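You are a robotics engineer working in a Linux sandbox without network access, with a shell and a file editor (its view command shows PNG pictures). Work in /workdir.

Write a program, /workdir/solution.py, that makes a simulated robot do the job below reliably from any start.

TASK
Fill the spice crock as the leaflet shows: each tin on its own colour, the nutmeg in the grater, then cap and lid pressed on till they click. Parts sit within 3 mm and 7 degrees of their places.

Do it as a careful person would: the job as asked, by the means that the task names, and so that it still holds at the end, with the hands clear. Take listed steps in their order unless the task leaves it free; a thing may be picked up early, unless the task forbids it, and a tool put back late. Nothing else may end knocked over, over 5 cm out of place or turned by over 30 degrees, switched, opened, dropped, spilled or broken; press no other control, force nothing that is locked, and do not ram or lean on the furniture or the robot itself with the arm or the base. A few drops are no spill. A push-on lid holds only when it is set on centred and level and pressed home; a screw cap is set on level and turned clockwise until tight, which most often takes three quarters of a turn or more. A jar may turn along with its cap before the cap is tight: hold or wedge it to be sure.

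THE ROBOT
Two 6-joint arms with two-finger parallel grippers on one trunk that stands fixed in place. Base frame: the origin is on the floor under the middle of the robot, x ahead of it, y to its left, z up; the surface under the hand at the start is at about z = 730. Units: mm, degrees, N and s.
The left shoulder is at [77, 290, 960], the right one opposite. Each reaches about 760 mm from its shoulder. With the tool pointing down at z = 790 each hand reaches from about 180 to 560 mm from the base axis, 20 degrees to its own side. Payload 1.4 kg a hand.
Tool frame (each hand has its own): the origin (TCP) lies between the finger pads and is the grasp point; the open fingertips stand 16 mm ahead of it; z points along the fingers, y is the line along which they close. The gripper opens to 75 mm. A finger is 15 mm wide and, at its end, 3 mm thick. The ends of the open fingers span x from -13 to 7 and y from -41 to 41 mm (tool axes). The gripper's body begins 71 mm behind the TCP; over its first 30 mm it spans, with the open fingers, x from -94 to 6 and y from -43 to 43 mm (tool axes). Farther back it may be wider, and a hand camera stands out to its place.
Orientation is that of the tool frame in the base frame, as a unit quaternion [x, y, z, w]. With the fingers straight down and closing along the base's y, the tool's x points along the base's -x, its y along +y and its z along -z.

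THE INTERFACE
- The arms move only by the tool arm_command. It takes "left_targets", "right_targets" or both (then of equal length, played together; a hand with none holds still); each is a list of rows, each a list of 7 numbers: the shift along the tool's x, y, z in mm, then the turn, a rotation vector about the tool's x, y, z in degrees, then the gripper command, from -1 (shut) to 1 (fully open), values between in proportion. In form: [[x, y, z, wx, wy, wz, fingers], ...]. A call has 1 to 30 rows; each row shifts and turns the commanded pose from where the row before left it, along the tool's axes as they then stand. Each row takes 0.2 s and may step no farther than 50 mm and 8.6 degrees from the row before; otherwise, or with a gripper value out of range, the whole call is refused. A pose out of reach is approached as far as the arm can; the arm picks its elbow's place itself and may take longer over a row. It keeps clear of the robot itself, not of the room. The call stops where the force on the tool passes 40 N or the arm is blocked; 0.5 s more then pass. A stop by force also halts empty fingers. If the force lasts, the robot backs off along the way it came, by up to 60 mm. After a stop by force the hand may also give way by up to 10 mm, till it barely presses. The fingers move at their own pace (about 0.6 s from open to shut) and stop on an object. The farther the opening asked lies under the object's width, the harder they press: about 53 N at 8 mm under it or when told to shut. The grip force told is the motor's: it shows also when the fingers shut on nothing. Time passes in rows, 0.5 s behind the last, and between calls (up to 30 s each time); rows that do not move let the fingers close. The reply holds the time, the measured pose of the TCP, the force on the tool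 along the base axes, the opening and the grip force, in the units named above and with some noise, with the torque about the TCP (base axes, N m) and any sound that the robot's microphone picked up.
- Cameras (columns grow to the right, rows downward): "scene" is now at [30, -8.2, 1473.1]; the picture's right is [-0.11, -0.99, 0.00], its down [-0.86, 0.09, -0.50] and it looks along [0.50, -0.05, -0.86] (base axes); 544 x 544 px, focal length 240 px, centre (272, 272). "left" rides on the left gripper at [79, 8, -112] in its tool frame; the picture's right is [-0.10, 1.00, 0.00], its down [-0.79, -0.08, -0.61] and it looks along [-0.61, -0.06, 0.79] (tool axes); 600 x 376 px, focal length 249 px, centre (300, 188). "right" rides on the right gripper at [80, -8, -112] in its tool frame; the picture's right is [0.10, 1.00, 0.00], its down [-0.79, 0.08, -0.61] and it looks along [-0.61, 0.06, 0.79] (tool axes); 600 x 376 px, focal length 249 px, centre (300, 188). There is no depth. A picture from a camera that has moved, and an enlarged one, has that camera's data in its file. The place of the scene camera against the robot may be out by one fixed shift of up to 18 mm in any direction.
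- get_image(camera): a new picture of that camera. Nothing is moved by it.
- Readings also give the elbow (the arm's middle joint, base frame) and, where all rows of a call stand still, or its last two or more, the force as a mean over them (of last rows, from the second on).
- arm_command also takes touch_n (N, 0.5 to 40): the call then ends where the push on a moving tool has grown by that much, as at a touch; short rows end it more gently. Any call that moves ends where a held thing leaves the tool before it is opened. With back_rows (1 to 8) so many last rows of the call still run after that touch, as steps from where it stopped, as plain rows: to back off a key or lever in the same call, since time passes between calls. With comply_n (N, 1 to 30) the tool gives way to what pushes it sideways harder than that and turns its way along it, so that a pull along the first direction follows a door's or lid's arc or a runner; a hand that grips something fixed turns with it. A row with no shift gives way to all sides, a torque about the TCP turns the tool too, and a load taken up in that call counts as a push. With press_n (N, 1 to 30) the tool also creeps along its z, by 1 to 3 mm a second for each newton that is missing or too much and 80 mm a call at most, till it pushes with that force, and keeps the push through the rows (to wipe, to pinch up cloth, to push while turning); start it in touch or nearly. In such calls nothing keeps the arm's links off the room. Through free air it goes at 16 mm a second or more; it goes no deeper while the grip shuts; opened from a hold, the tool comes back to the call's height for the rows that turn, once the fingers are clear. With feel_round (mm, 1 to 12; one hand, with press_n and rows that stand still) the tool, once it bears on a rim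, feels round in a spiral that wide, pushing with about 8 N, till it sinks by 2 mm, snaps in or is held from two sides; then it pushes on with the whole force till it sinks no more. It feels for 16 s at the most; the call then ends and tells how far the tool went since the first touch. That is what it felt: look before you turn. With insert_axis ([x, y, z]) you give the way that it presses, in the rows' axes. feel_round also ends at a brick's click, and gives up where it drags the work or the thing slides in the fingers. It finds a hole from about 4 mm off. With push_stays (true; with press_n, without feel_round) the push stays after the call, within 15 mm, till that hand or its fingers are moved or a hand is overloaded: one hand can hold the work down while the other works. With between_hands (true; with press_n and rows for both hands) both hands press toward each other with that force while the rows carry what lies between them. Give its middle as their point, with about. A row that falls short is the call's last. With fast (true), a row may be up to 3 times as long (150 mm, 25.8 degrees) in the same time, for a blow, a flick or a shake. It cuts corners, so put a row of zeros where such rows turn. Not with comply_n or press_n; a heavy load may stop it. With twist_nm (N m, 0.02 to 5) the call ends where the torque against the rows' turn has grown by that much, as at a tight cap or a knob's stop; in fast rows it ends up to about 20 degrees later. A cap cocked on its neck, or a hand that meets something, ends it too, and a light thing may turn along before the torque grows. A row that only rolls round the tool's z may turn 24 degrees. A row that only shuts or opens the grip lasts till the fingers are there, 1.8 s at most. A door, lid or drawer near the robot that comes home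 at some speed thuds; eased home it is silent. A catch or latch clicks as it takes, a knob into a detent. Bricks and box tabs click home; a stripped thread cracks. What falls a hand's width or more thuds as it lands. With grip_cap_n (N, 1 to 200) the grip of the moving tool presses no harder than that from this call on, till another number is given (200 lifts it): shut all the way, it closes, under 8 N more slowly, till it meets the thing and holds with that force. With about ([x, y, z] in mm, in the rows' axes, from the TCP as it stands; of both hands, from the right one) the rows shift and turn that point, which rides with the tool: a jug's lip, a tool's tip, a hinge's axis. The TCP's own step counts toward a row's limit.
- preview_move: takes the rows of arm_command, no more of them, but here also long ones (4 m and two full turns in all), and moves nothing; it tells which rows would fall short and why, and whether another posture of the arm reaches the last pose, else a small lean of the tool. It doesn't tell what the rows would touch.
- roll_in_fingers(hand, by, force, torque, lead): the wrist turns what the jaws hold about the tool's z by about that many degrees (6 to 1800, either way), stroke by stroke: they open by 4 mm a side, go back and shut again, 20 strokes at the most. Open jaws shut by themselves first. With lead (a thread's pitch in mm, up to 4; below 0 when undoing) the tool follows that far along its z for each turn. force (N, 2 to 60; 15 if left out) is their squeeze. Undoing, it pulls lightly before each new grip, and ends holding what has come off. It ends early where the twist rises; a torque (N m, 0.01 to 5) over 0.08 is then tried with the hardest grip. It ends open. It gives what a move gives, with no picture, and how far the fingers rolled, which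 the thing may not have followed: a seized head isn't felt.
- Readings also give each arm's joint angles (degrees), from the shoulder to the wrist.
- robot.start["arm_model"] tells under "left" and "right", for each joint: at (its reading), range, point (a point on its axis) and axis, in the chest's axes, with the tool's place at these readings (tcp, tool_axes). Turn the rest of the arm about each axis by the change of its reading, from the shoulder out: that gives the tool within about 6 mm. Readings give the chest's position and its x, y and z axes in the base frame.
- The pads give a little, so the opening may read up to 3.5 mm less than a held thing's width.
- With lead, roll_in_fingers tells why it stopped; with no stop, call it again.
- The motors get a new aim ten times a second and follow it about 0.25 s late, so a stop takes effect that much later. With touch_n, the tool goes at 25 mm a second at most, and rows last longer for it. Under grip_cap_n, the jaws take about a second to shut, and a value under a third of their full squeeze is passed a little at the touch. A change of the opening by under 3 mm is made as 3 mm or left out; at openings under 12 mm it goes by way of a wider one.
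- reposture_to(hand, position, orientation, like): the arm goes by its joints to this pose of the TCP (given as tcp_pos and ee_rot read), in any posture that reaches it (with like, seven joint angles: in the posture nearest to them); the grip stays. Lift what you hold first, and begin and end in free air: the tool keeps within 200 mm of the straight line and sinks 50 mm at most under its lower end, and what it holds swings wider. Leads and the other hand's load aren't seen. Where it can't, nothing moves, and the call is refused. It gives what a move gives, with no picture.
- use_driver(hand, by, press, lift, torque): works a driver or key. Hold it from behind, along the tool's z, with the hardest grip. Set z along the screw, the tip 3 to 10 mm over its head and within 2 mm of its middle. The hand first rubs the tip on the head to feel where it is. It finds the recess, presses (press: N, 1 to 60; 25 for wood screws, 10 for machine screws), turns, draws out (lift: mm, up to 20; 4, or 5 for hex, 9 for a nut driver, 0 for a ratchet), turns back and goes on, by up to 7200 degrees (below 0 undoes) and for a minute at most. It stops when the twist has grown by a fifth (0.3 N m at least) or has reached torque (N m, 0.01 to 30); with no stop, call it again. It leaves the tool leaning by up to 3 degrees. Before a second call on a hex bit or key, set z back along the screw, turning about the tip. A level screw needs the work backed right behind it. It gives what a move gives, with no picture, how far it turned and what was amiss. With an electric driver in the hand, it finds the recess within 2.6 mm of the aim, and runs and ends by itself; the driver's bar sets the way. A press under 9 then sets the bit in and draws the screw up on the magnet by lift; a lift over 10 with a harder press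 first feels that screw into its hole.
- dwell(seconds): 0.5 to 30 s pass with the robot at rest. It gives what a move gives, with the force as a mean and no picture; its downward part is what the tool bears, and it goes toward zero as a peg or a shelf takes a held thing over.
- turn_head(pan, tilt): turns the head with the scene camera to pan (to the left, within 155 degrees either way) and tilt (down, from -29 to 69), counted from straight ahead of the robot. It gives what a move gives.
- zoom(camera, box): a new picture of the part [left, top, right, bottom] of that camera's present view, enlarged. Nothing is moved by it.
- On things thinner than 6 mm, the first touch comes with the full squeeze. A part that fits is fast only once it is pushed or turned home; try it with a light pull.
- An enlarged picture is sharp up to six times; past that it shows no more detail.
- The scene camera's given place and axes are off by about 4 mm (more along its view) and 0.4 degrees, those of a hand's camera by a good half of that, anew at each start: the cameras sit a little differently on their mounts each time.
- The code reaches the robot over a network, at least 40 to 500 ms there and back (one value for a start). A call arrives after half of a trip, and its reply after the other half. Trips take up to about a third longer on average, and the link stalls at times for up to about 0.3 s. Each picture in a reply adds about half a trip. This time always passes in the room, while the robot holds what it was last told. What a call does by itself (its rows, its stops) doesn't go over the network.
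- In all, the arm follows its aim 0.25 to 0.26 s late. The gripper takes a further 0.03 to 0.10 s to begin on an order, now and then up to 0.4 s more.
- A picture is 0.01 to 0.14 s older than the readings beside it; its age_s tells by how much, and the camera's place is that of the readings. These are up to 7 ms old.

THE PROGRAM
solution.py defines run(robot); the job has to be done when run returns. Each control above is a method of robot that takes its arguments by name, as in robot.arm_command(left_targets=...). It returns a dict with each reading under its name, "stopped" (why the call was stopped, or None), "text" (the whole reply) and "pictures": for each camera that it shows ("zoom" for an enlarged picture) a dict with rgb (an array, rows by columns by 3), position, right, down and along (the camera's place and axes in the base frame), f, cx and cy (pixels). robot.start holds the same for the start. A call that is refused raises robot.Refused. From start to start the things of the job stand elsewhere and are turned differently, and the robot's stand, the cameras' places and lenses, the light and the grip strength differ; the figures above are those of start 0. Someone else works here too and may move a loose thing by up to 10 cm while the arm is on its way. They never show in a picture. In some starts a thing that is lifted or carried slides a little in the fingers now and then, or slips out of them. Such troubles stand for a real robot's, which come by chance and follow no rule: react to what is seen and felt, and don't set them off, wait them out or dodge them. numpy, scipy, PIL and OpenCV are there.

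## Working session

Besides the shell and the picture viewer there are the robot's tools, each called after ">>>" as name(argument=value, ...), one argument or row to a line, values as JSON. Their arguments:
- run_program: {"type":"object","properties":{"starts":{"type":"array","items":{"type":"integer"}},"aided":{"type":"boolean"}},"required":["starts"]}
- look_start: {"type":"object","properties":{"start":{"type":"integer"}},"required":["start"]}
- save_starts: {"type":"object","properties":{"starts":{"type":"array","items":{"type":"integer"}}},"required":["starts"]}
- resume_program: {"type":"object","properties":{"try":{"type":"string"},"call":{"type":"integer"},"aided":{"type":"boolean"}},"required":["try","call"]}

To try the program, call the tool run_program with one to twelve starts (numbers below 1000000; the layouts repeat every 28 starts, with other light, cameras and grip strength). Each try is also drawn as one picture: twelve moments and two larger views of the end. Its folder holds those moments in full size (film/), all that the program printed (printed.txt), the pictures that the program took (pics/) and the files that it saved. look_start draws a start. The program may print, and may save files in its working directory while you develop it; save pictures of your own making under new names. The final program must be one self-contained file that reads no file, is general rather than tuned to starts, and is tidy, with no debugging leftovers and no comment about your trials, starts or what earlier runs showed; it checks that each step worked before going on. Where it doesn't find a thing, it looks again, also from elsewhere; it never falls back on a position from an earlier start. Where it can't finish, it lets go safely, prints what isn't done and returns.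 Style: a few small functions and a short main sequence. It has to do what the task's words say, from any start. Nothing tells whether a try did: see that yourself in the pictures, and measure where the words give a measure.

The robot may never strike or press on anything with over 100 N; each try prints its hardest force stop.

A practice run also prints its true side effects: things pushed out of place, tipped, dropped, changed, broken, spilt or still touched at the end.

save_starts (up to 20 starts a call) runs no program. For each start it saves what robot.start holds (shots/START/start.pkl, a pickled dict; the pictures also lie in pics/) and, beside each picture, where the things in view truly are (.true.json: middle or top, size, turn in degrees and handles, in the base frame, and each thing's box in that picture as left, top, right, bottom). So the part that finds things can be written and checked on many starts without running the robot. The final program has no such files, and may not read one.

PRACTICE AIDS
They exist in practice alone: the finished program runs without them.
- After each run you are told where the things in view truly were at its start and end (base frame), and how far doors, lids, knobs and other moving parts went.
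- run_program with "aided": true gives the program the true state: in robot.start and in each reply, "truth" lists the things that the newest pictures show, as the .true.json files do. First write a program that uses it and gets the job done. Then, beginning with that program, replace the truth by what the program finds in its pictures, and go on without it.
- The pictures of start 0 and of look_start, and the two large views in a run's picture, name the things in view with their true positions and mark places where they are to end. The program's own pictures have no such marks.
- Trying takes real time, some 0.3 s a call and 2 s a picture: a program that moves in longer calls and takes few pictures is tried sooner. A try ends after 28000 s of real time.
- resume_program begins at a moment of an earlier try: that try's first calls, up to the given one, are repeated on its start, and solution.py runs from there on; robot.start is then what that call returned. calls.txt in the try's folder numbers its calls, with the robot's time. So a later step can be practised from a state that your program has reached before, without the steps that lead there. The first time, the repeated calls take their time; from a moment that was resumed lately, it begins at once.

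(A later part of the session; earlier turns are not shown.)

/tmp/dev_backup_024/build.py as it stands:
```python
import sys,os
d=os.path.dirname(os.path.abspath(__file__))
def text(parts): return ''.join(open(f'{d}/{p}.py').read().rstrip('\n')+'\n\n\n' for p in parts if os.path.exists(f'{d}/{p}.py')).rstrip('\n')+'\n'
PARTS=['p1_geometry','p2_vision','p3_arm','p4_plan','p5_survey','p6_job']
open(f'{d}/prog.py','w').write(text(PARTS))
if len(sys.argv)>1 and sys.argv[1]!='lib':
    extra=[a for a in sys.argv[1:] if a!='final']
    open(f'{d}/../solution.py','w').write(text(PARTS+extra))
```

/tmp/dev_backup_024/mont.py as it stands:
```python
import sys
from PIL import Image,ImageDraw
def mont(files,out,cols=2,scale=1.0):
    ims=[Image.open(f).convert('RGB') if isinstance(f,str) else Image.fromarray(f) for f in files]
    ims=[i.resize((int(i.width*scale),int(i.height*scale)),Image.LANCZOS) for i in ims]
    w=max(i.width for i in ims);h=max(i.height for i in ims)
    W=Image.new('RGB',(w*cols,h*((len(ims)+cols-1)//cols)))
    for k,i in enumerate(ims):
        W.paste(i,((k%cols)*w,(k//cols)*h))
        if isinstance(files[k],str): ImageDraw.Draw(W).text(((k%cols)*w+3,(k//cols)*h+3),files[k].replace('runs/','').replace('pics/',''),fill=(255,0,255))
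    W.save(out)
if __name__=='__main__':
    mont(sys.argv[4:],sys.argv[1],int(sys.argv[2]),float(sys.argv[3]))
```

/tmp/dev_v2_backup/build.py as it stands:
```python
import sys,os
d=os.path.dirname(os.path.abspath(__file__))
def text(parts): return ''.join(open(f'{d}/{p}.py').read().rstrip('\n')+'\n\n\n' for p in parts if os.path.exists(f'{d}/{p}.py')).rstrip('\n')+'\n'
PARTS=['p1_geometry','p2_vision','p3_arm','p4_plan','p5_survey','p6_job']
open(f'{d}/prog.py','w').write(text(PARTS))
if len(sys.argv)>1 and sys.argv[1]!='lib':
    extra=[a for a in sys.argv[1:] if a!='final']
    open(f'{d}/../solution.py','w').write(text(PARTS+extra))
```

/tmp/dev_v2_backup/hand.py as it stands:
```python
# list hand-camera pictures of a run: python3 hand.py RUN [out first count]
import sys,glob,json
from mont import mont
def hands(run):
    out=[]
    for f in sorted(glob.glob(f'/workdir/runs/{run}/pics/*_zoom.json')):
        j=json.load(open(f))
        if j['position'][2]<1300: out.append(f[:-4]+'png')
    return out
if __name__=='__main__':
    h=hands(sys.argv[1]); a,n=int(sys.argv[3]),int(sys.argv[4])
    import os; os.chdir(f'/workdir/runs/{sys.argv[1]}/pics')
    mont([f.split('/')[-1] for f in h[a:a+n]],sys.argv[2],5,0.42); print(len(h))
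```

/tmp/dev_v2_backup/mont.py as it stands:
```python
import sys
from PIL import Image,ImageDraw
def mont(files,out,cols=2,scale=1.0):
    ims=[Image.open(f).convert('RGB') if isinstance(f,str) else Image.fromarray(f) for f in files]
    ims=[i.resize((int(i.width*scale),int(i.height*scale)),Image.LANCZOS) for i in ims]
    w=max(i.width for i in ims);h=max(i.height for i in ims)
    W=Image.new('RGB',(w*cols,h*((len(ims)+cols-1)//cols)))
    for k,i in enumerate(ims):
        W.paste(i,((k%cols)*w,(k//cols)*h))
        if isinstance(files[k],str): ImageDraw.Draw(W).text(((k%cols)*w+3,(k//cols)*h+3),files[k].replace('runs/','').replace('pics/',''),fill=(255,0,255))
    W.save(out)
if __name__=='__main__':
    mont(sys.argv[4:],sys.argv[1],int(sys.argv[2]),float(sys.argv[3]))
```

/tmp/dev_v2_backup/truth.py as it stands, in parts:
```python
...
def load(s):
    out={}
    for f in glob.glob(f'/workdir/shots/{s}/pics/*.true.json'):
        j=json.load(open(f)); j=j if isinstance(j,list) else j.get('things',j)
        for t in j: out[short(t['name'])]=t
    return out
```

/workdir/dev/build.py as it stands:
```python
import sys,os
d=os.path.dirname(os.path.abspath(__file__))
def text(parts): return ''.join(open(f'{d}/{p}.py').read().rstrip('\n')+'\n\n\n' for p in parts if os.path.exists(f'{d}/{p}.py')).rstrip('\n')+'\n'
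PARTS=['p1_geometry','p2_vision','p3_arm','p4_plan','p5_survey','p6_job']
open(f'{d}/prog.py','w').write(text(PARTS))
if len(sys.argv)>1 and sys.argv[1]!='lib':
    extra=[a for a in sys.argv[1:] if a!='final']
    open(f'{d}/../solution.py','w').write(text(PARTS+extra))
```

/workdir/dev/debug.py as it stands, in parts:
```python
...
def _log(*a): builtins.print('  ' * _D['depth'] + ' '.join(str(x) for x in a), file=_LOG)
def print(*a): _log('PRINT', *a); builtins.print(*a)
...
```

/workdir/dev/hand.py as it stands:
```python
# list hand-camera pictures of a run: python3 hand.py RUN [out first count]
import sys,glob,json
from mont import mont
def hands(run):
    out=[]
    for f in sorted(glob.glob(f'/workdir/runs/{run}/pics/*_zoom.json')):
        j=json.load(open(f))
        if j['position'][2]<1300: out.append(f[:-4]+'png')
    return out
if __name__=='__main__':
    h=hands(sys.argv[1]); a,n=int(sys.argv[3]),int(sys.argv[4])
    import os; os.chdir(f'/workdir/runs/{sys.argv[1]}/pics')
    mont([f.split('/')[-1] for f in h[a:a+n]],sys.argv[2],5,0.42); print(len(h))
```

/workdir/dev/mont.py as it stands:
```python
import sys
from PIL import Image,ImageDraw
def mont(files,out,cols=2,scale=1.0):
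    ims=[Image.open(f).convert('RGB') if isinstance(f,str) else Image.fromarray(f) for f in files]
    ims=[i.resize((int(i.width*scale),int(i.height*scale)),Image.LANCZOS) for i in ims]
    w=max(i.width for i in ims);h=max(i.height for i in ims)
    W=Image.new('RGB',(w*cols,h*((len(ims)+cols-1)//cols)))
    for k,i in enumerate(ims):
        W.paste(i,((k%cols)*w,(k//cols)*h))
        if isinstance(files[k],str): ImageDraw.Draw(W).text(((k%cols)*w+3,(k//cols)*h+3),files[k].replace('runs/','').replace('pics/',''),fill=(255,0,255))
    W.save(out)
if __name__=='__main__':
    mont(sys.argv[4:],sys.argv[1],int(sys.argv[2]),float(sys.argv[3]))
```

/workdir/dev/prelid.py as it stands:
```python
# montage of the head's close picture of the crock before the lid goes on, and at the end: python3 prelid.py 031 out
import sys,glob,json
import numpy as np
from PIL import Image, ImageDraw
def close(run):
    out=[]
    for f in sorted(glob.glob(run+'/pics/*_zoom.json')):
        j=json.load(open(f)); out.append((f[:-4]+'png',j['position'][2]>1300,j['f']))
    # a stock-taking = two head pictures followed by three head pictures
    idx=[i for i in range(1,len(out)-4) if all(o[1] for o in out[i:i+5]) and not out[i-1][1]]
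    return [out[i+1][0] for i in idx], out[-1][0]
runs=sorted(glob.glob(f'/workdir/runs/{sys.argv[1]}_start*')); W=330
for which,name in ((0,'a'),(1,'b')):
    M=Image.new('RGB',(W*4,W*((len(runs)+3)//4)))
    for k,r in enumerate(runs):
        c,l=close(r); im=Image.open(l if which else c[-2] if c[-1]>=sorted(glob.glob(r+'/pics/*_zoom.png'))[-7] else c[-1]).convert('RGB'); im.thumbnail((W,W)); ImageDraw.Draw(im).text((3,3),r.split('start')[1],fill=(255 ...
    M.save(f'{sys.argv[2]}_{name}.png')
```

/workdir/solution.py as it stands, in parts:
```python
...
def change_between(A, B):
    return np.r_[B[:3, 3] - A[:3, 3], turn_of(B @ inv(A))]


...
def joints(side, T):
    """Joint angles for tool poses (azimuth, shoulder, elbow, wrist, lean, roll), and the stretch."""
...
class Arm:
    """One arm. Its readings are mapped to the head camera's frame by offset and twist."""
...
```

View /tmp/h210.png

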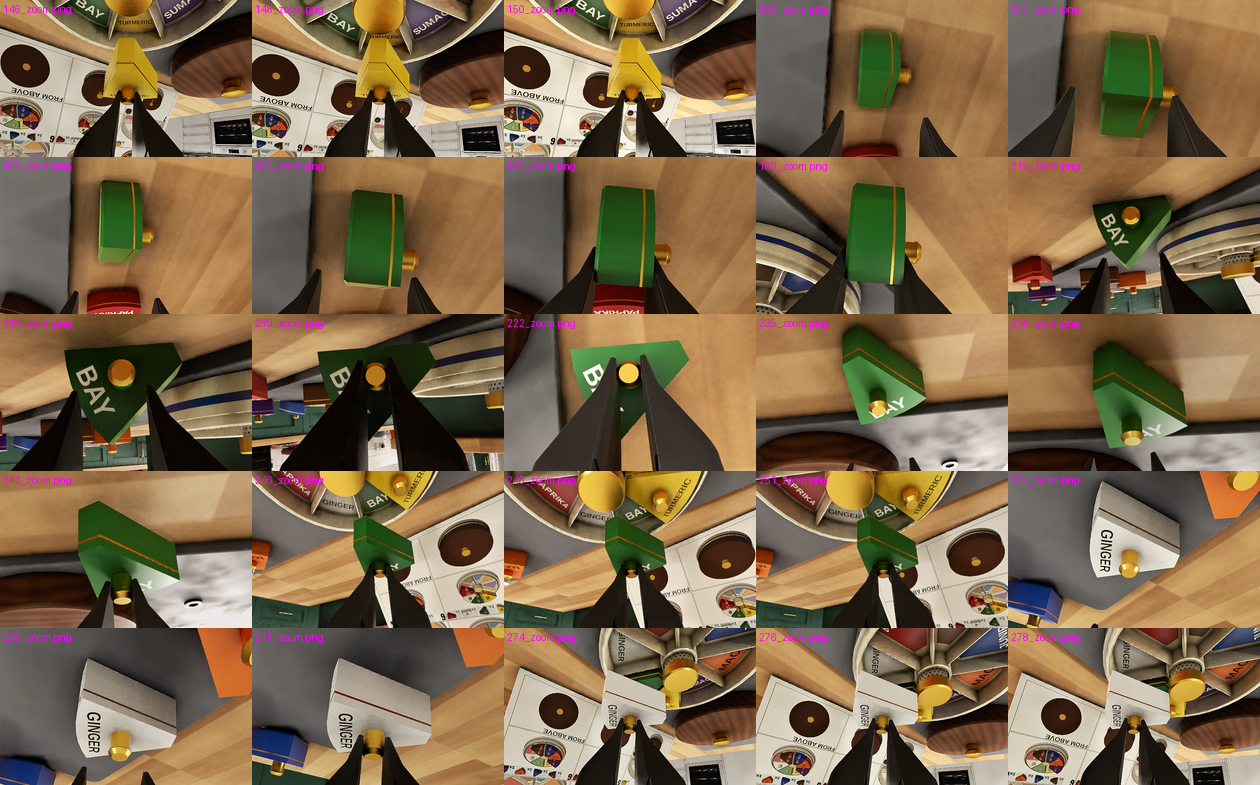

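>>> run_program(
  starts=[212,213,214,215,216,217,218,219,220,221,222,223],
)

```text
start 212: the program ran to its end; ended at 766 s after 392 calls; force stops 0; side effects: none; picture: runs/032_start212/film.png
truly, at the start (base frame, mm): round spice crock middle [476.0, -10.0, 759.0], turned -90.0 degrees; paprika wedge tin middle [390.0, -158.0, 764.0], turned 4.0 degrees; ginger wedge tin middle [532.0, -345.0, 764.0], turned -150.0 degrees; bay wedge tin middle [355.0, -352.0, 760.0], turned 155.0 degrees; turmeric wedge tin middle [532.0, -169.0, 764.0], turned 170.0 degrees; sumac wedge tin middle [380.0, -450.0, 764.0], turned -50.0 degrees; mace wedge tin middle [530.0, -263.0, 764.0], turned 135.0 degrees; juniper wedge tin middle [532.0, -470.0, 764.0], turned -101.0 degrees; cloves wedge tin middle [324.0, -258.0, 752.0], turned -1.0 degrees; nutmeg grater middle [405.0, 341.0, 763.0], turned 139.0 degrees; whole nutmeg middle [413.0, 434.0, 752.0], turned 61.0 degrees; grater cap middle [470.0, 442.0, 749.0], turned 81.0 degrees; spice crock lid middle [479.0, 212.0, 775.0], turned -90.0 degrees; grey work board middle [480.0, -10.0, 738.0], turned -90.0 degrees
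truly, at the end (base frame, mm): round spice crock middle [477.0, -10.0, 759.0], turned -90.0 degrees; paprika wedge tin middle [476.0, -64.0, 772.0], turned -90.0 degrees; ginger wedge tin middle [513.0, -46.0, 772.0], turned -45.0 degrees; turmeric wedge tin middle [515.0, 29.0, 772.0], turned 45.0 degrees; mace wedge tin middle [439.0, 28.0, 772.0], turned 135.0 degrees; juniper wedge tin middle [423.0, -9.0, 772.0], turned 180.0 degrees; cloves wedge tin middle [440.0, -47.0, 772.0], turned -135.0 degrees; nutmeg grater middle [477.0, -10.0, 771.0], turned 70.0 degrees; whole nutmeg middle [476.0, -8.0, 764.0], turned -10.0 degrees; grater cap middle [477.0, -10.0, 789.0], turned 23.0 degrees; spice crock lid middle [477.0, -10.0, 803.0], turned -135.0 degrees
The crock is filled and closed.

start 213: the program ran to its end; ended at 889 s after 404 calls; force stops 0; side effects: none; picture: runs/032_start213/film.png
truly, at the start (base frame, mm): round spice crock middle [473.0, 40.0, 759.0], turned -90.0 degrees; paprika wedge tin middle [413.0, -186.0, 764.0], turned -179.0 degrees; ginger wedge tin middle [527.0, -295.0, 764.0], turned -150.0 degrees; bay wedge tin middle [325.0, -247.0, 752.0], turned 135.0 degrees; turmeric wedge tin middle [528.0, -119.0, 764.0], turned 170.0 degrees; sumac wedge tin middle [402.0, -399.0, 764.0], turned -7.0 degrees; mace wedge tin middle [526.0, -213.0, 764.0], turned 135.0 degrees; juniper wedge tin middle [558.0, -393.0, 764.0], turned 104.0 degrees; cloves wedge tin middle [329.0, -125.0, 752.0], turned -161.0 degrees; nutmeg grater middle [512.0, 502.0, 763.0], turned -84.0 degrees; grater cap middle [399.0, 488.0, 749.0], turned -19.0 degrees; spice crock lid middle [365.0, 289.0, 775.0], turned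 166.0 degrees; grey work board middle [477.0, 40.0, 738.0], turned -90.0 degrees; spice crock leaflet middle [743.0, 93.0, 863.0], turned -89.0 degrees
truly, at the end (base frame, mm): round spice crock middle [473.0, 40.0, 759.0], turned -90.0 degrees; paprika wedge tin middle [473.0, -11.0, 772.0], turned -90.0 degrees; ginger wedge tin middle [511.0, 4.0, 772.0], turned -45.0 degrees; turmeric wedge tin middle [512.0, 79.0, 772.0], turned 45.0 degrees; mace wedge tin middle [436.0, 79.0, 772.0], turned 135.0 degrees; cloves wedge tin middle [435.0, 3.0, 772.0], turned -135.0 degrees; nutmeg grater middle [474.0, 41.0, 771.0], turned -152.0 degrees; grater cap middle [474.0, 41.0, 789.0], turned -68.0 degrees; spice crock lid middle [473.0, 40.0, 803.0], turned 134.0 degrees
Looking again: the turmeric is not where it was.
The crock is filled and closed.

start 214: the program ran to its end; ended at 802 s after 400 calls; force stops 0; side effects: none; picture: runs/032_start214/film.png
truly, at the start (base frame, mm): round spice crock middle [517.0, -6.0, 759.0], turned -87.0 degrees; paprika wedge tin middle [388.0, -193.0, 752.0], turned 8.0 degrees; ginger wedge tin middle [586.0, -338.0, 764.0], turned -147.0 degrees; bay wedge tin middle [464.0, -269.0, 764.0], turned -172.0 degrees; turmeric wedge tin middle [579.0, -162.0, 764.0], turned 173.0 degrees; sumac wedge tin middle [448.0, -472.0, 764.0], turned 153.0 degrees; mace wedge tin middle [581.0, -256.0, 764.0], turned 138.0 degrees; juniper wedge tin middle [599.0, -456.0, 764.0], turned -134.0 degrees; cloves wedge tin middle [481.0, -168.0, 764.0], turned 163.0 degrees; nutmeg grater middle [459.0, 351.0, 763.0], turned 175.0 degrees; grater cap middle [527.0, 452.0, 749.0], turned -65.0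 degrees; spice crock lid middle [511.0, 216.0, 775.0], turned -87.0 degrees; grey work board middle [521.0, -6.0, 738.0], turned -87.0 degrees
truly, at the end (base frame, mm): round spice crock middle [517.0, -6.0, 759.0], turned -87.0 degrees; paprika wedge tin middle [520.0, -59.0, 772.0], turned -89.0 degrees; ginger wedge tin middle [556.0, -40.0, 772.0], turned -42.0 degrees; bay wedge tin middle [571.0, -3.0, 772.0], turned 1.0 degrees; turmeric wedge tin middle [554.0, 33.0, 772.0], turned 48.0 degrees; sumac wedge tin middle [515.0, 48.0, 772.0], turned 93.0 degrees; mace wedge tin middle [477.0, 30.0, 772.0], turned 138.0 degrees; juniper wedge tin middle [464.0, -8.0, 772.0], turned -177.0 degrees; cloves wedge tin middle [481.0, -45.0, 772.0], turned -132.0 degrees; nutmeg grater middle [518.0, -6.0, 771.0], turned 149.0 degrees; grater cap middle [518.0, -6.0, 789.0], turned -121.0 degrees; spice crock lid middle [517.0, -6.0, 803.0], turned -138.0 degrees
The crock is filled and closed.

start 215: the program ran to its end; ended at 968 s after 456 calls; force stops 0; side effects: none; picture: runs/032_start215/film.png
truly, at the start (base frame, mm): round spice crock middle [523.0, 40.0, 759.0], turned -90.0 degrees; paprika wedge tin middle [424.0, -120.0, 764.0], turned 82.0 degrees; ginger wedge tin middle [588.0, -308.0, 764.0], turned -98.0 degrees; bay wedge tin middle [484.0, -275.0, 764.0], turned -96.0 degrees; turmeric wedge tin middle [578.0, -119.0, 764.0], turned 170.0 degrees; sumac wedge tin middle [428.0, -468.0, 748.0], turned -4.0 degrees; mace wedge tin middle [576.0, -213.0, 764.0], turned 135.0 degrees; juniper wedge tin middle [622.0, -405.0, 764.0], turned -37.0 degrees; cloves wedge tin middle [374.0, -252.0, 752.0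], turned 50.0 degrees; nutmeg grater middle [611.0, 486.0, 763.0], turned 78.0 degrees; whole nutmeg middle [427.0, 458.0, 752.0], turned -160.0 degrees; spice crock lid middle [437.0, 268.0, 775.0], turned 7.0 degrees; grey work board middle [527.0, 40.0, 738.0], turned -90.0 degrees
truly, at the end (base frame, mm): round spice crock middle [524.0, 40.0, 759.0], turned -90.0 degrees; paprika wedge tin middle [524.0, -12.0, 772.0], turned -90.0 degrees; ginger wedge tin middle [560.0, 4.0, 772.0], turned -45.0 degrees; bay wedge tin middle [578.0, 41.0, 772.0], turned 1.0 degrees; turmeric wedge tin middle [563.0, 78.0, 772.0], turned 44.0 degrees; mace wedge tin middle [486.0, 78.0, 772.0], turned 136.0 degrees; juniper wedge tin middle [471.0, 41.0, 772.0], turned -180.0 degrees; cloves wedge tin middle [486.0, 2.0, 772.0], turned -135.0 degrees; nutmeg grater middle [523.0, 41.0, 771.0], turned -9.0 degrees; whole nutmeg middle [524.0, 41.0, 764.0], turned 144.0 degrees; spice crock lid middle [524.0, 40.0, 803.0], turned -10.0 degrees
Looking again: the turmeric is not where it was.
The crock is filled and closed.

start 216: the program ran to its end; ended at 914 s after 457 calls; force stops 0; side effects: none; picture: runs/032_start216/film.png
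truly, at the start (base frame, mm): round spice crock middle [473.0, -10.0, 759.0], turned -90.0 degrees; paprika wedge tin middle [312.0, -220.0, 752.0], turned 51.0 degrees; ginger wedge tin middle [554.0, -361.0, 764.0], turned 99.0 degrees; bay wedge tin middle [355.0, -350.0, 761.0], turned 128.0 degrees; turmeric wedge tin middle [528.0, -169.0, 764.0], turned 170.0 degrees; sumac wedge tin middle [400.0, -473.0, 764.0], turned -28.0 degrees; mace wedge tin middle [526.0, -263.0, 764.0], turned 135.0 degrees; juniper wedge tin middle [562.0, -493.0, 762.0], turned -49.0 degrees; cloves wedge tin middle [422.0, -165.0, 764.0], turned 113.0 degrees; nutmeg grater middle [454.0, 436.0, 763.0], turned 136.0 degrees; whole nutmeg middle [272.0, 426.0, 740.0], turned -40.0 degrees; grater cap middle [524.0, 342.0, 749.0], turned -104.0 degrees; spice crock lid middle [361.0, 222.0, 774.0], turned 99.0 degrees; grey work board middle [477.0, -10.0, 738.0], turned -90.0 degrees
truly, at the end (base frame, mm): round spice crock middle [473.0, -10.0, 759.0], turned -90.0 degrees; paprika wedge tin middle [473.0, -62.0, 772.0], turned -89.0 degrees; ginger wedge tin middle [510.0, -46.0, 772.0], turned -45.0 degrees; bay wedge tin middle [527.0, -9.0, 772.0], turned 0.0 degrees; turmeric wedge tin middle [511.0, 29.0, 772.0], turned 45.0 degrees; mace wedge tin middle [435.0, 28.0, 772.0], turned 135.0 degrees; juniper wedge tin middle [420.0, -9.0, 772.0], turned 180.0 degrees; cloves wedge tin middle [436.0, -47.0, 772.0], turned -135.0 degrees; nutmeg grater middle [474.0, -10.0, 771.0], turned 43.0 degrees; grater cap middle [474.0, -10.0, 789.0], turned -158.0 degrees; spice crock lid middle [473.0, -10.0, 803.0], turned 102.0 degrees
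Looking again: no grasp takes the nutmeg to its seat.
The crock is filled and closed.

start 217: the program ran to its end; ended at 689 s after 350 calls; force stops 0; side effects: none; picture: runs/032_start217/film.png
truly, at the start (base frame, mm): round spice crock middle [458.0, -2.0, 759.0], turned -89.0 degrees; paprika wedge tin middle [325.0, -199.0, 752.0], turned 98.0 degrees; ginger wedge tin middle [585.0, -371.0, 762.0], turned 12.0 degrees; bay wedge tin middle [413.0, -271.0, 764.0], turned -64.0 degrees; turmeric wedge tin middle [515.0, -160.0, 764.0], turned 171.0 degrees; sumac wedge tin middle [419.0, -426.0, 764.0], turned -134.0 degrees; mace wedge tin middle [515.0, -254.0, 764.0], turned 136.0 degrees; juniper wedge tin middle [553.0, -483.0, 762.0], turned -156.0 degrees; cloves wedge tin middle [417.0, -163.0, 764.0], turned 161.0 degrees; nutmeg grater middle [529.0, 378.0, 763.0], turned 124.0 degrees; whole nutmeg middle [470.0, 423.0, 752.0], turned 38.0 degrees; grater cap middle [391.0, 456.0, 749.0], turned -158.0 degrees; spice crock lid middle [458.0, 220.0, 775.0], turned -89.0 degrees; grey work board middle [462.0, -2.0, 738.0], turned -89.0 degrees; spice crock leaflet middle [722.0, 39.0, 863.0], turned -89.0 degrees
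truly, at the end (base frame, mm): round spice crock middle [458.0, -2.0, 759.0], turned -89.0 degrees; paprika wedge tin middle [459.0, -54.0, 772.0], turned -89.0 degrees; ginger wedge tin middle [497.0, -39.0, 772.0], turned -44.0 degrees; bay wedge tin middle [512.0, 0.0, 772.0], turned 2.0 degrees; turmeric wedge tin middle [496.0, 37.0, 772.0], turned 45.0 degrees; mace wedge tin middle [421.0, 35.0, 772.0], turned 136.0 degrees; cloves wedge tin middle [421.0, -39.0, 772.0], turned -133.0 degrees; nutmeg grater middle [459.0, -1.0, 771.0], turned 91.0 degrees; whole nutmeg middle [457.0, 1.0, 764.0], turned -30.0 degrees; grater cap middle [459.0, -1.0, 789.0], turned 113.0 degrees; spice crock lid middle [458.0, -2.0, 803.0], turned -105.0 degrees
The crock is filled and closed.

start 218: the program ran to its end; ended at 1075 s after 443 calls; force stops 0; side effects: none; picture: runs/032_start218/film.png
truly, at the start (base frame, mm): round spice crock middle [485.0, -20.0, 759.0], turned -91.0 degrees; paprika wedge tin middle [431.0, -183.0, 764.0], turned 80.0 degrees; ginger wedge tin middle [531.0, -355.0, 764.0], turned -151.0 degrees; bay wedge tin middle [391.0, -350.0, 764.0], turned -161.0 degrees; turmeric wedge tin middle [536.0, -180.0, 764.0], turned 169.0 degrees; sumac wedge tin middle [428.0, -473.0, 764.0], turned -71.0 degrees; mace wedge tin middle [532.0, -274.0, 764.0], turned 134.0 degrees; juniper wedge tin middle [596.0, -481.0, 762.0], turned -54.0 degrees; cloves wedge tin middle [330.0, -174.0, 752.0], turned -97.0 degrees; nutmeg grater middle [581.0, 427.0, 763.0], turned 10.0 degrees; whole nutmeg middle [481.0, 404.0, 752.0], turned 4.0 degrees; grater cap middle [479.0, 337.0, 749.0], turned -144.0 degrees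; spice crock lid middle [494.0, 202.0, 775.0], turned -91.0 degrees; grey work board middle [489.0, -20.0, 738.0], turned -91.0 degrees
truly, at the end (base frame, mm): round spice crock middle [485.0, -20.0, 759.0], turned -91.0 degrees; paprika wedge tin middle [484.0, -71.0, 772.0], turned -92.0 degrees; ginger wedge tin middle [521.0, -56.0, 772.0], turned -46.0 degrees; bay wedge tin middle [537.0, -20.0, 772.0], turned -1.0 degrees; turmeric wedge tin middle [525.0, 17.0, 772.0], turned 43.0 degrees; mace wedge tin middle [448.0, 20.0, 772.0], turned 134.0 degrees; juniper wedge tin middle [431.0, -18.0, 772.0], turned 178.0 degrees; cloves wedge tin middle [446.0, -56.0, 772.0], turned -136.0 degrees; nutmeg grater middle [485.0, -20.0, 771.0], turned -64.0 degrees; whole nutmeg middle [486.0, -21.0, 764.0], turned -106.0 degrees; grater cap middle [485.0, -20.0, 789.0], turned 168.0 degrees; spice crock lid middle [485.0, -20.0, 803.0], turned -91.0 degrees
Looking again: the left arm falls short.
The crock is filled and closed.

start 219: the program ran to its end; ended at 1019 s after 472 calls; force stops 0; side effects: none; picture: runs/032_start219/film.png
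truly, at the start (base frame, mm): round spice crock middle [467.0, 39.0, 759.0], turned -89.0 degrees; paprika wedge tin middle [330.0, -155.0, 752.0], turned 7.0 degrees; ginger wedge tin middle [529.0, -294.0, 764.0], turned -149.0 degrees; bay wedge tin middle [334.0, -259.0, 752.0], turned 162.0 degrees; turmeric wedge tin middle [526.0, -119.0, 764.0], turned 171.0 degrees; sumac wedge tin middle [401.0, -427.0, 764.0], turned -167.0 degrees; mace wedge tin middle [526.0, -213.0, 764.0], turned 136.0 degrees; juniper wedge tin middle [532.0, -387.0, 764.0], turned -169.0 degrees; cloves wedge tin middle [431.0, -219.0, 764.0], turned 69.0 degrees; nutmeg grater middle [370.0, 471.0, 763.0], turned -22.0 degrees; whole nutmeg middle [524.0, 509.0, 752.0], turned 3.0 degrees; grater cap middle [523.0, 441.0, 749.0], turned -179.0 degrees; spice crock lid middle [465.0, 261.0, 775.0], turned -89.0 degrees; grey work board middle [471.0, 39.0, 738.0], turned -89.0 degrees; spice crock leaflet middle [739.0, 80.0, 863.0], turned -92.0 degrees
truly, at the end (base frame, mm): round spice crock middle [468.0, 39.0, 759.0], turned -89.0 degrees; paprika wedge tin middle [469.0, -12.0, 772.0], turned -89.0 degrees; ginger wedge tin middle [507.0, 3.0, 772.0], turned -44.0 degrees; turmeric wedge tin middle [506.0, 78.0, 772.0], turned 46.0 degrees; mace wedge tin middle [429.0, 77.0, 772.0], turned 136.0 degrees; cloves wedge tin middle [431.0, 2.0, 772.0], turned -134.0 degrees; nutmeg grater middle [468.0, 39.0, 771.0], turned -90.0 degrees; whole nutmeg middle [466.0, 40.0, 764.0], turned -27.0 degrees; grater cap middle [468.0, 39.0, 789.0], turned 115.0 degrees; spice crock lid middle [468.0, 39.0, 803.0], turned -138.0 degrees
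The crock is filled and closed.

start 220: the program ran to its end; ended at 758 s after 392 calls; force stops 0; side effects: none; picture: runs/032_start220/film.png
truly, at the start (base frame, mm): round spice crock middle [473.0, 90.0, 759.0], turned -90.0 degrees; paprika wedge tin middle [328.0, -255.0, 752.0], turned -106.0 degrees; ginger wedge tin middle [527.0, -245.0, 764.0], turned -150.0 degrees; bay wedge tin middle [313.0, -134.0, 752.0], turned -59.0 degrees; turmeric wedge tin middle [528.0, -69.0, 764.0], turned 170.0 degrees; sumac wedge tin middle [392.0, -371.0, 764.0], turned 55.0 degrees; mace wedge tin middle [526.0, -163.0, 764.0], turned 135.0 degrees; juniper wedge tin middle [534.0, -372.0, 764.0], turned 65.0 degrees; cloves wedge tin middle [405.0, -106.0, 764.0], turned 175.0 degrees; nutmeg grater middle [443.0, 466.0, 763.0], turned -61.0 degrees; whole nutmeg middle [514.0, 519.0, 752.0], turned -83.0 degrees; grater cap middle [564.0, 538.0, 749.0], turned 86.0 degrees; spice crock lid middle [477.0, 312.0, 775.0], turned -90.0 degrees; grey work board middle [477.0, 90.0, 738.0], turned -90.0 degrees
truly, at the end (base frame, mm): round spice crock middle [473.0, 90.0, 759.0], turned -90.0 degrees; ginger wedge tin middle [511.0, 54.0, 772.0], turned -45.0 degrees; bay wedge tin middle [527.0, 91.0, 772.0], turned 0.0 degrees; turmeric wedge tin middle [511.0, 129.0, 772.0], turned 45.0 degrees; mace wedge tin middle [436.0, 129.0, 772.0], turned 136.0 degrees; juniper wedge tin middle [420.0, 92.0, 772.0], turned -180.0 degrees; cloves wedge tin middle [436.0, 54.0, 772.0], turned -135.0 degrees; nutmeg grater middle [474.0, 91.0, 771.0], turned -151.0 degrees; whole nutmeg middle [474.0, 93.0, 764.0], turned -154.0 degrees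; grater cap middle [474.0, 91.0, 789.0], turned 16.0 degrees; spice crock lid middle [473.0, 90.0, 803.0], turned 179.0 degrees
Looking again: the turmeric is not in the fingers.
Looking again: the lid is not where it was.
The crock is filled and closed.

start 221: the program ran to its end; ended at 810 s after 400 calls; force stops 0; side effects: none; picture: runs/032_start221/film.png
truly, at the start (base frame, mm): round spice crock middle [470.0, -19.0, 759.0], turned -90.0 degrees; paprika wedge tin middle [426.0, -267.0, 764.0], turned 180.0 degrees; ginger wedge tin middle [522.0, -354.0, 764.0], turned -150.0 degrees; bay wedge tin middle [396.0, -345.0, 764.0], turned -101.0 degrees; turmeric wedge tin middle [524.0, -179.0, 764.0], turned 170.0 degrees; sumac wedge tin middle [407.0, -470.0, 764.0], turned 6.0 degrees; mace wedge tin middle [522.0, -273.0, 764.0], turned 135.0 degrees; juniper wedge tin middle [549.0, -463.0, 764.0], turned 27.0 degrees; cloves wedge tin middle [348.0, -184.0, 757.0], turned -72.0 degrees; nutmeg grater middle [328.0, 346.0, 745.0], turned 88.0 degrees; whole nutmeg middle [431.0, 378.0, 752.0], turned 91.0 degrees; grater cap middle [431.0, 432.0, 749.0], turned 119.0 degrees; spice crock lid middle [475.0, 203.0, 775.0], turned -90.0 degrees; grey work board middle [474.0, -19.0, 738.0], turned -90.0 degrees
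truly, at the end (base frame, mm): round spice crock middle [472.0, -21.0, 759.0], turned -90.0 degrees; paprika wedge tin middle [472.0, -73.0, 772.0], turned -90.0 degrees; ginger wedge tin middle [508.0, -57.0, 772.0], turned -45.0 degrees; bay wedge tin middle [526.0, -20.0, 772.0], turned 1.0 degrees; turmeric wedge tin middle [511.0, 16.0, 772.0], turned 45.0 degrees; mace wedge tin middle [434.0, 17.0, 772.0], turned 135.0 degrees; juniper wedge tin middle [418.0, -21.0, 772.0], turned -180.0 degrees; cloves wedge tin middle [436.0, -57.0, 772.0], turned -135.0 degrees; nutmeg grater middle [473.0, -21.0, 771.0], turned -144.0 degrees; whole nutmeg middle [473.0, -20.0, 764.0], turned 35.0 degrees; grater cap middle [473.0, -21.0, 789.0], turned 90.0 degrees; spice crock lid middle [472.0, -21.0, 803.0], turned -135.0 degrees
The crock is filled and closed.

start 222: the program ran to its end; ended at 868 s after 420 calls; force stops 0; side effects: none; picture: runs/032_start222/film.png
truly, at the start (base frame, mm): round spice crock middle [472.0, -12.0, 759.0], turned -90.0 degrees; paprika wedge tin middle [389.0, -328.0, 764.0], turned 81.0 degrees; ginger wedge tin middle [526.0, -346.0, 764.0], turned -150.0 degrees; bay wedge tin middle [330.0, -235.0, 752.0], turned -138.0 degrees; turmeric wedge tin middle [527.0, -171.0, 764.0], turned 170.0 degrees; sumac wedge tin middle [354.0, -469.0, 761.0], turned -112.0 degrees; mace wedge tin middle [525.0, -264.0, 764.0], turned 135.0 degrees; juniper wedge tin middle [527.0, -438.0, 764.0], turned -170.0 degrees; cloves wedge tin middle [428.0, -172.0, 764.0], turned 160.0 degrees; nutmeg grater middle [340.0, 466.0, 746.0], turned -95.0 degrees; whole nutmeg middle [436.0, 448.0, 752.0], turned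 97.0 degrees; grater cap middle [543.0, 401.0, 749.0], turned -20.0 degrees; spice crock lid middle [476.0, 210.0, 775.0], turned -90.0 degrees; grey work board middle [476.0, -12.0, 738.0], turned -90.0 degrees
truly, at the end (base frame, mm): round spice crock middle [472.0, -12.0, 759.0], turned -90.0 degrees; paprika wedge tin middle [473.0, -65.0, 772.0], turned -89.0 degrees; ginger wedge tin middle [509.0, -48.0, 772.0], turned -45.0 degrees; bay wedge tin middle [526.0, -11.0, 772.0], turned 0.0 degrees; turmeric wedge tin middle [511.0, 26.0, 772.0], turned 45.0 degrees; mace wedge tin middle [434.0, 26.0, 772.0], turned 136.0 degrees; juniper wedge tin middle [418.0, -12.0, 772.0], turned -178.0 degrees; cloves wedge tin middle [435.0, -50.0, 772.0], turned -134.0 degrees; nutmeg grater middle [473.0, -12.0, 771.0], turned -33.0 degrees; whole nutmeg middle [472.0, -11.0, 764.0], turned 57.0 degrees; grater cap middle [473.0, -12.0, 789.0], turned -45.0 degrees; spice crock lid middle [472.0, -12.0, 803.0], turned -124.0 degrees
The crock is filled and closed.

start 223: the program ran to its end; ended at 889 s after 400 calls; force stops 0; side effects: none; picture: runs/032_start223/film.png
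truly, at the start (base frame, mm): round spice crock middle [473.0, -10.0, 759.0], turned -90.0 degrees; paprika wedge tin middle [423.0, -311.0, 764.0], turned -174.0 degrees; ginger wedge tin middle [527.0, -345.0, 764.0], turned -150.0 degrees; bay wedge tin middle [322.0, -317.0, 752.0], turned -116.0 degrees; turmeric wedge tin middle [528.0, -169.0, 764.0], turned 170.0 degrees; sumac wedge tin middle [437.0, -466.0, 764.0], turned -82.0 degrees; mace wedge tin middle [526.0, -263.0, 764.0], turned 135.0 degrees; juniper wedge tin middle [572.0, -475.0, 764.0], turned -128.0 degrees; cloves wedge tin middle [397.0, -193.0, 764.0], turned 74.0 degrees; nutmeg grater middle [374.0, 353.0, 763.0], turned 26.0 degrees; whole nutmeg middle [402.0, 428.0, 752.0], turned -111.0 degrees; grater cap middle [589.0, 424.0, 746.0], turned -127.0 degrees; spice crock lid middle [477.0, 212.0, 775.0], turned -90.0 degrees; grey work board middle [477.0, -10.0, 738.0], turned -90.0 degrees
truly, at the end (base frame, mm): round spice crock middle [473.0, -10.0, 759.0], turned -90.0 degrees; paprika wedge tin middle [473.0, -63.0, 772.0], turned -90.0 degrees; ginger wedge tin middle [511.0, -47.0, 772.0], turned -45.0 degrees; bay wedge tin middle [527.0, -9.0, 772.0], turned 0.0 degrees; turmeric wedge tin middle [512.0, 28.0, 772.0], turned 45.0 degrees; mace wedge tin middle [436.0, 28.0, 772.0], turned 135.0 degrees; juniper wedge tin middle [421.0, -10.0, 772.0], turned -180.0 degrees; cloves wedge tin middle [435.0, -47.0, 772.0], turned -135.0 degrees; nutmeg grater middle [474.0, -9.0, 771.0], turned -31.0 degrees; whole nutmeg middle [474.0, -7.0, 764.0], turned -174.0 degrees; grater cap middle [474.0, -9.0, 789.0], turned 146.0 degrees; spice crock lid middle [473.0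, -10.0, 803.0], turned -91.0 degrees
The crock is filled and closed.
```

```bash
cd /workdir; python3 dev/prelid.py 032 /tmp/pre032; cd dev; python3 hand.py 032_start216 /tmp/h216.png 4 25
```

```text
90
```

View /tmp/pre032_a.png

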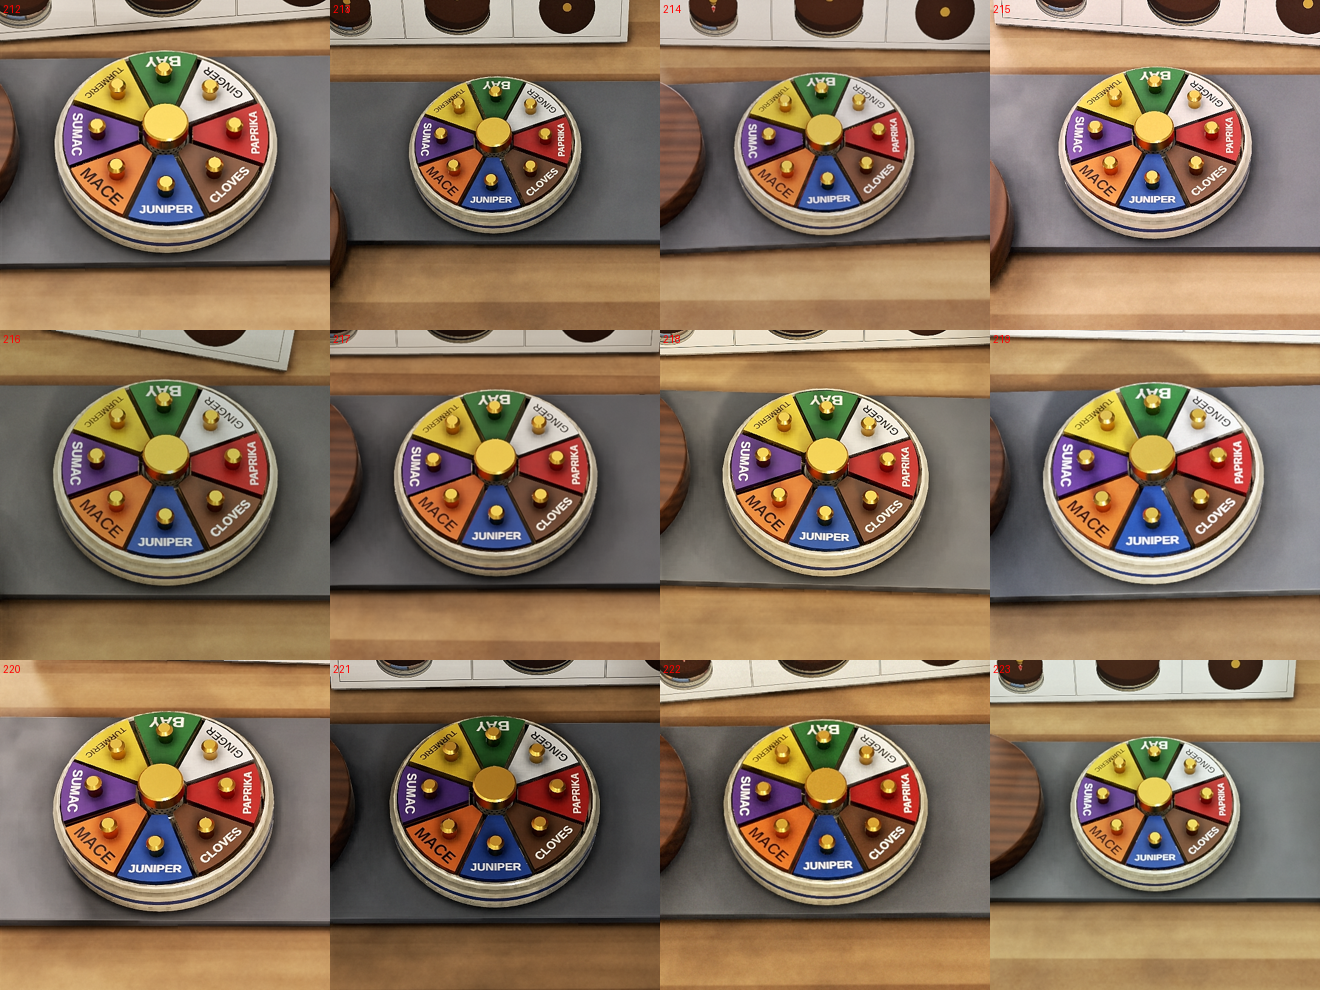

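View /tmp/h216.png

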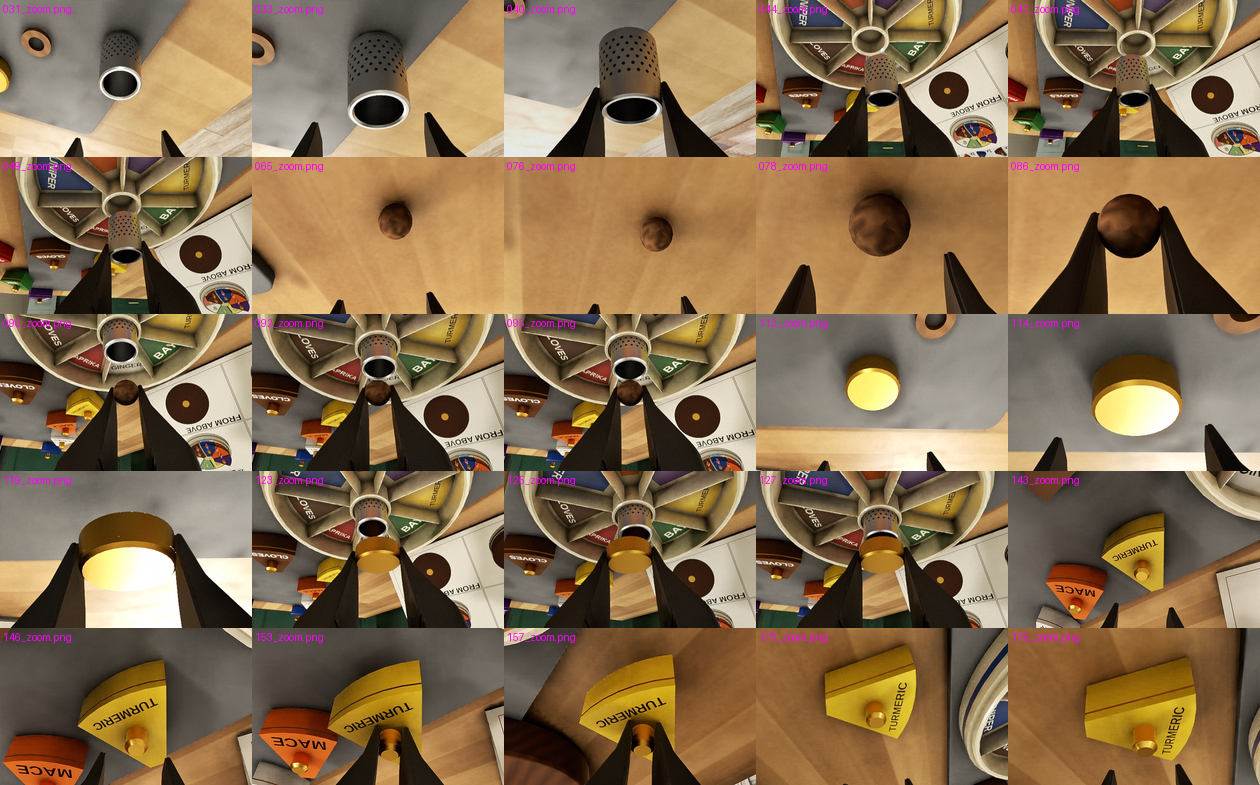

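```bash
cd /workdir; python3 - <<'E'
import glob,json
import numpy as np
run='runs/032_start218'
seq=[]
for f in sorted(glob.glob(run+'/pics/*_zoom.json')):
    j=json.load(open(f)); n=f.split('/')[-1][:3]
    seq.append((n,'H' if j['position'][2]>1300 else 'h',np.round(j['position']).astype(int)))
out='';prev=None
for n,k,p in seq:
    if k=='H':
        if prev!='H': out+=f'\n[{n}] '
        out+='H'
    else: out+=f' {n}{tuple(int(v) for v in p)}'
    prev=k
print(out)
E
```

```text
[006] HH 010(359, 70, 975) 011(359, 70, 975)
[014] HH 018(359, -103, 974) 019(359, -103, 974)
[022] HHHHHHH 032(471, 356, 912) 034(468, 358, 868) 041(457, 384, 868) 045(393, 84, 896) 048(393, 79, 886) 050(397, 85, 879) 053(397, 83, 880) 055(397, 86, 880)
[063] HHHHH 071(349, 381, 884) 073(354, 394, 846) 082(356, 394, 850) 089(404, 408, 916)
[096] HHHHH 103(370, 334, 884) 106(371, 343, 847) 111(368, 351, 851) 115(380, 55, 901) 117(375, 57, 890) 119(378, 59, 886)
[125] HHHHHHHHH 137(349, 325, 886) 139(350, 337, 848) 145(351, 344, 854) 149(397, 74, 903) 151(391, 72, 888) 153(396, 76, 884) 156(398, 74, 886) 158(397, 77, 885) 160(398, 74, 884)
[168] HHHHH 175(439, -108, 947) 177(455, -112, 902) 182(457, -107, 911) 186(349, -176, 894)
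[194] HHHHH 202(366, 37, 905) 204(372, 36, 869) 210(368, 38, 871) 214(409, 74, 935) 216(405, 74, 926) 218(410, 74, 921)
[225] HHHHH 231(387, -221, 906) 233(392, -219, 865) 239(396, -218, 874) 242(492, -148, 924) 244(491, -152, 903) 246(489, -148, 902) 248(490, -149, 899) 251(489, -148, 903) 253(492, -151, 900)
[259] HHHHH 266(449, -249, 912) 268(464, -254, 881) 273(465, -249, 883) 276(438, -156, 936) 278(435, -158, 917) 281(435, -157, 913)
[287] HHHHH 295(442, -206, 981) 297(446, -215, 943) 302(443, -215, 944) 305(463, -57, 1003) 307(486, -64, 998) 310(477, -56, 997)
[316] HHHHH 322(261, -263, 926) 324(262, -264, 888) 330(263, -262, 893) 333(343, -89, 960) 335(341, -88, 946) 337(342, -86, 948)
[344] HHHHH 350(470, -467, 911) 352(477, -474, 869) 357(480, -473, 873) 361(291, -153, 844)
[367] HHHHH 374(436, -288, 956) 376(442, -294, 909) 382(439, -297, 910) 385(345, 4, 971) 387(345, 6, 959) 389(346, 10, 960) 391(342, 8, 958) 393(346, 9, 960) 395(344, 11, 959)
[403] HHHHH 409(414, -318, 932) 412(425, -325, 892) 417(423, -323, 891) 420(339, -29, 951) 422(343, -35, 935) 424(340, -30, 930)
[430] HHHHH 437(420, -337, 909) 439(434, -346, 865) 444(436, -344, 872) 447(440, -92, 922) 449(434, -91, 905) 451(436, -93, 902)
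[458] HHHHH 464(387, 275, 936) 466(389, 279, 896) 473(388, 280, 899)
[476] HHHHHH
```

```bash
cd /workdir/dev; python3 hand.py 032_start218 /tmp/h218.png 12 10; sed -n 60,92p ../runs/032_start218/calls.txt | tr '\n' ';'
```

```text
96
60 150.7 s arm_command;61 152.1 s arm_command;62 155.4 s arm_command;63 157.5 s arm_command;64 158.0 s zoom;65 166.0 s arm_command;66 170.4 s arm_command;67 177.4 s arm_command;68 181.6 s arm_command;69 182.1 s zoom;70 184.9 s arm_command;71 187.6 s arm_command;72 189.4 s arm_command;73 191.6 s arm_command;74 196.1 s arm_command;75 196.5 s zoom;76 197.9 s zoom;77 199.2 s zoom;78 199.9 s zoom;79 200.6 s zoom;80 207.6 s arm_command;81 208.1 s zoom;82 211.0 s arm_command;83 211.5 s zoom;84 213.8 s arm_command;85 215.4 s arm_command;86 218.0 s arm_command;87 219.8 s arm_command;88 220.2 s zoom;89 227.7 s arm_command;90 231.4 s arm_command;91 231.9 s zoom;92 235.3 s arm_command;
```

View /tmp/h218.png

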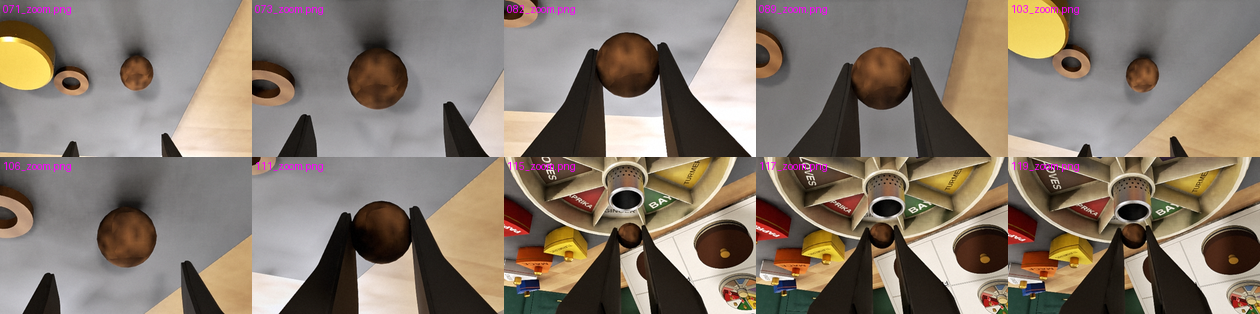

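```bash
cd /workdir; cat > dev/early.py <<'E'
_move0 = move
def move(head, arms, scene, name):
    if len(scene.seated) >= 2: raise KeyError('test done')
    return _move0(head, arms, scene, name)
_go0 = Arm.go
def _go(self, path, T, within):
    try: _go0(self, path, T, within)
    except Trouble:
        _log('SHORT', _q(self, T), 'now', _q(self, self.tool), 'off', change_between(T, self.tool), self.reply['text'][:600])
        for P in path[::2]: _log('   ', _p(P), np.round(joints(self.side, P)[0]), joints(self.side, P)[1])
        raise
Arm.go = _go
E
python3 dev/build.py debug early
```

```text
(no output)
```

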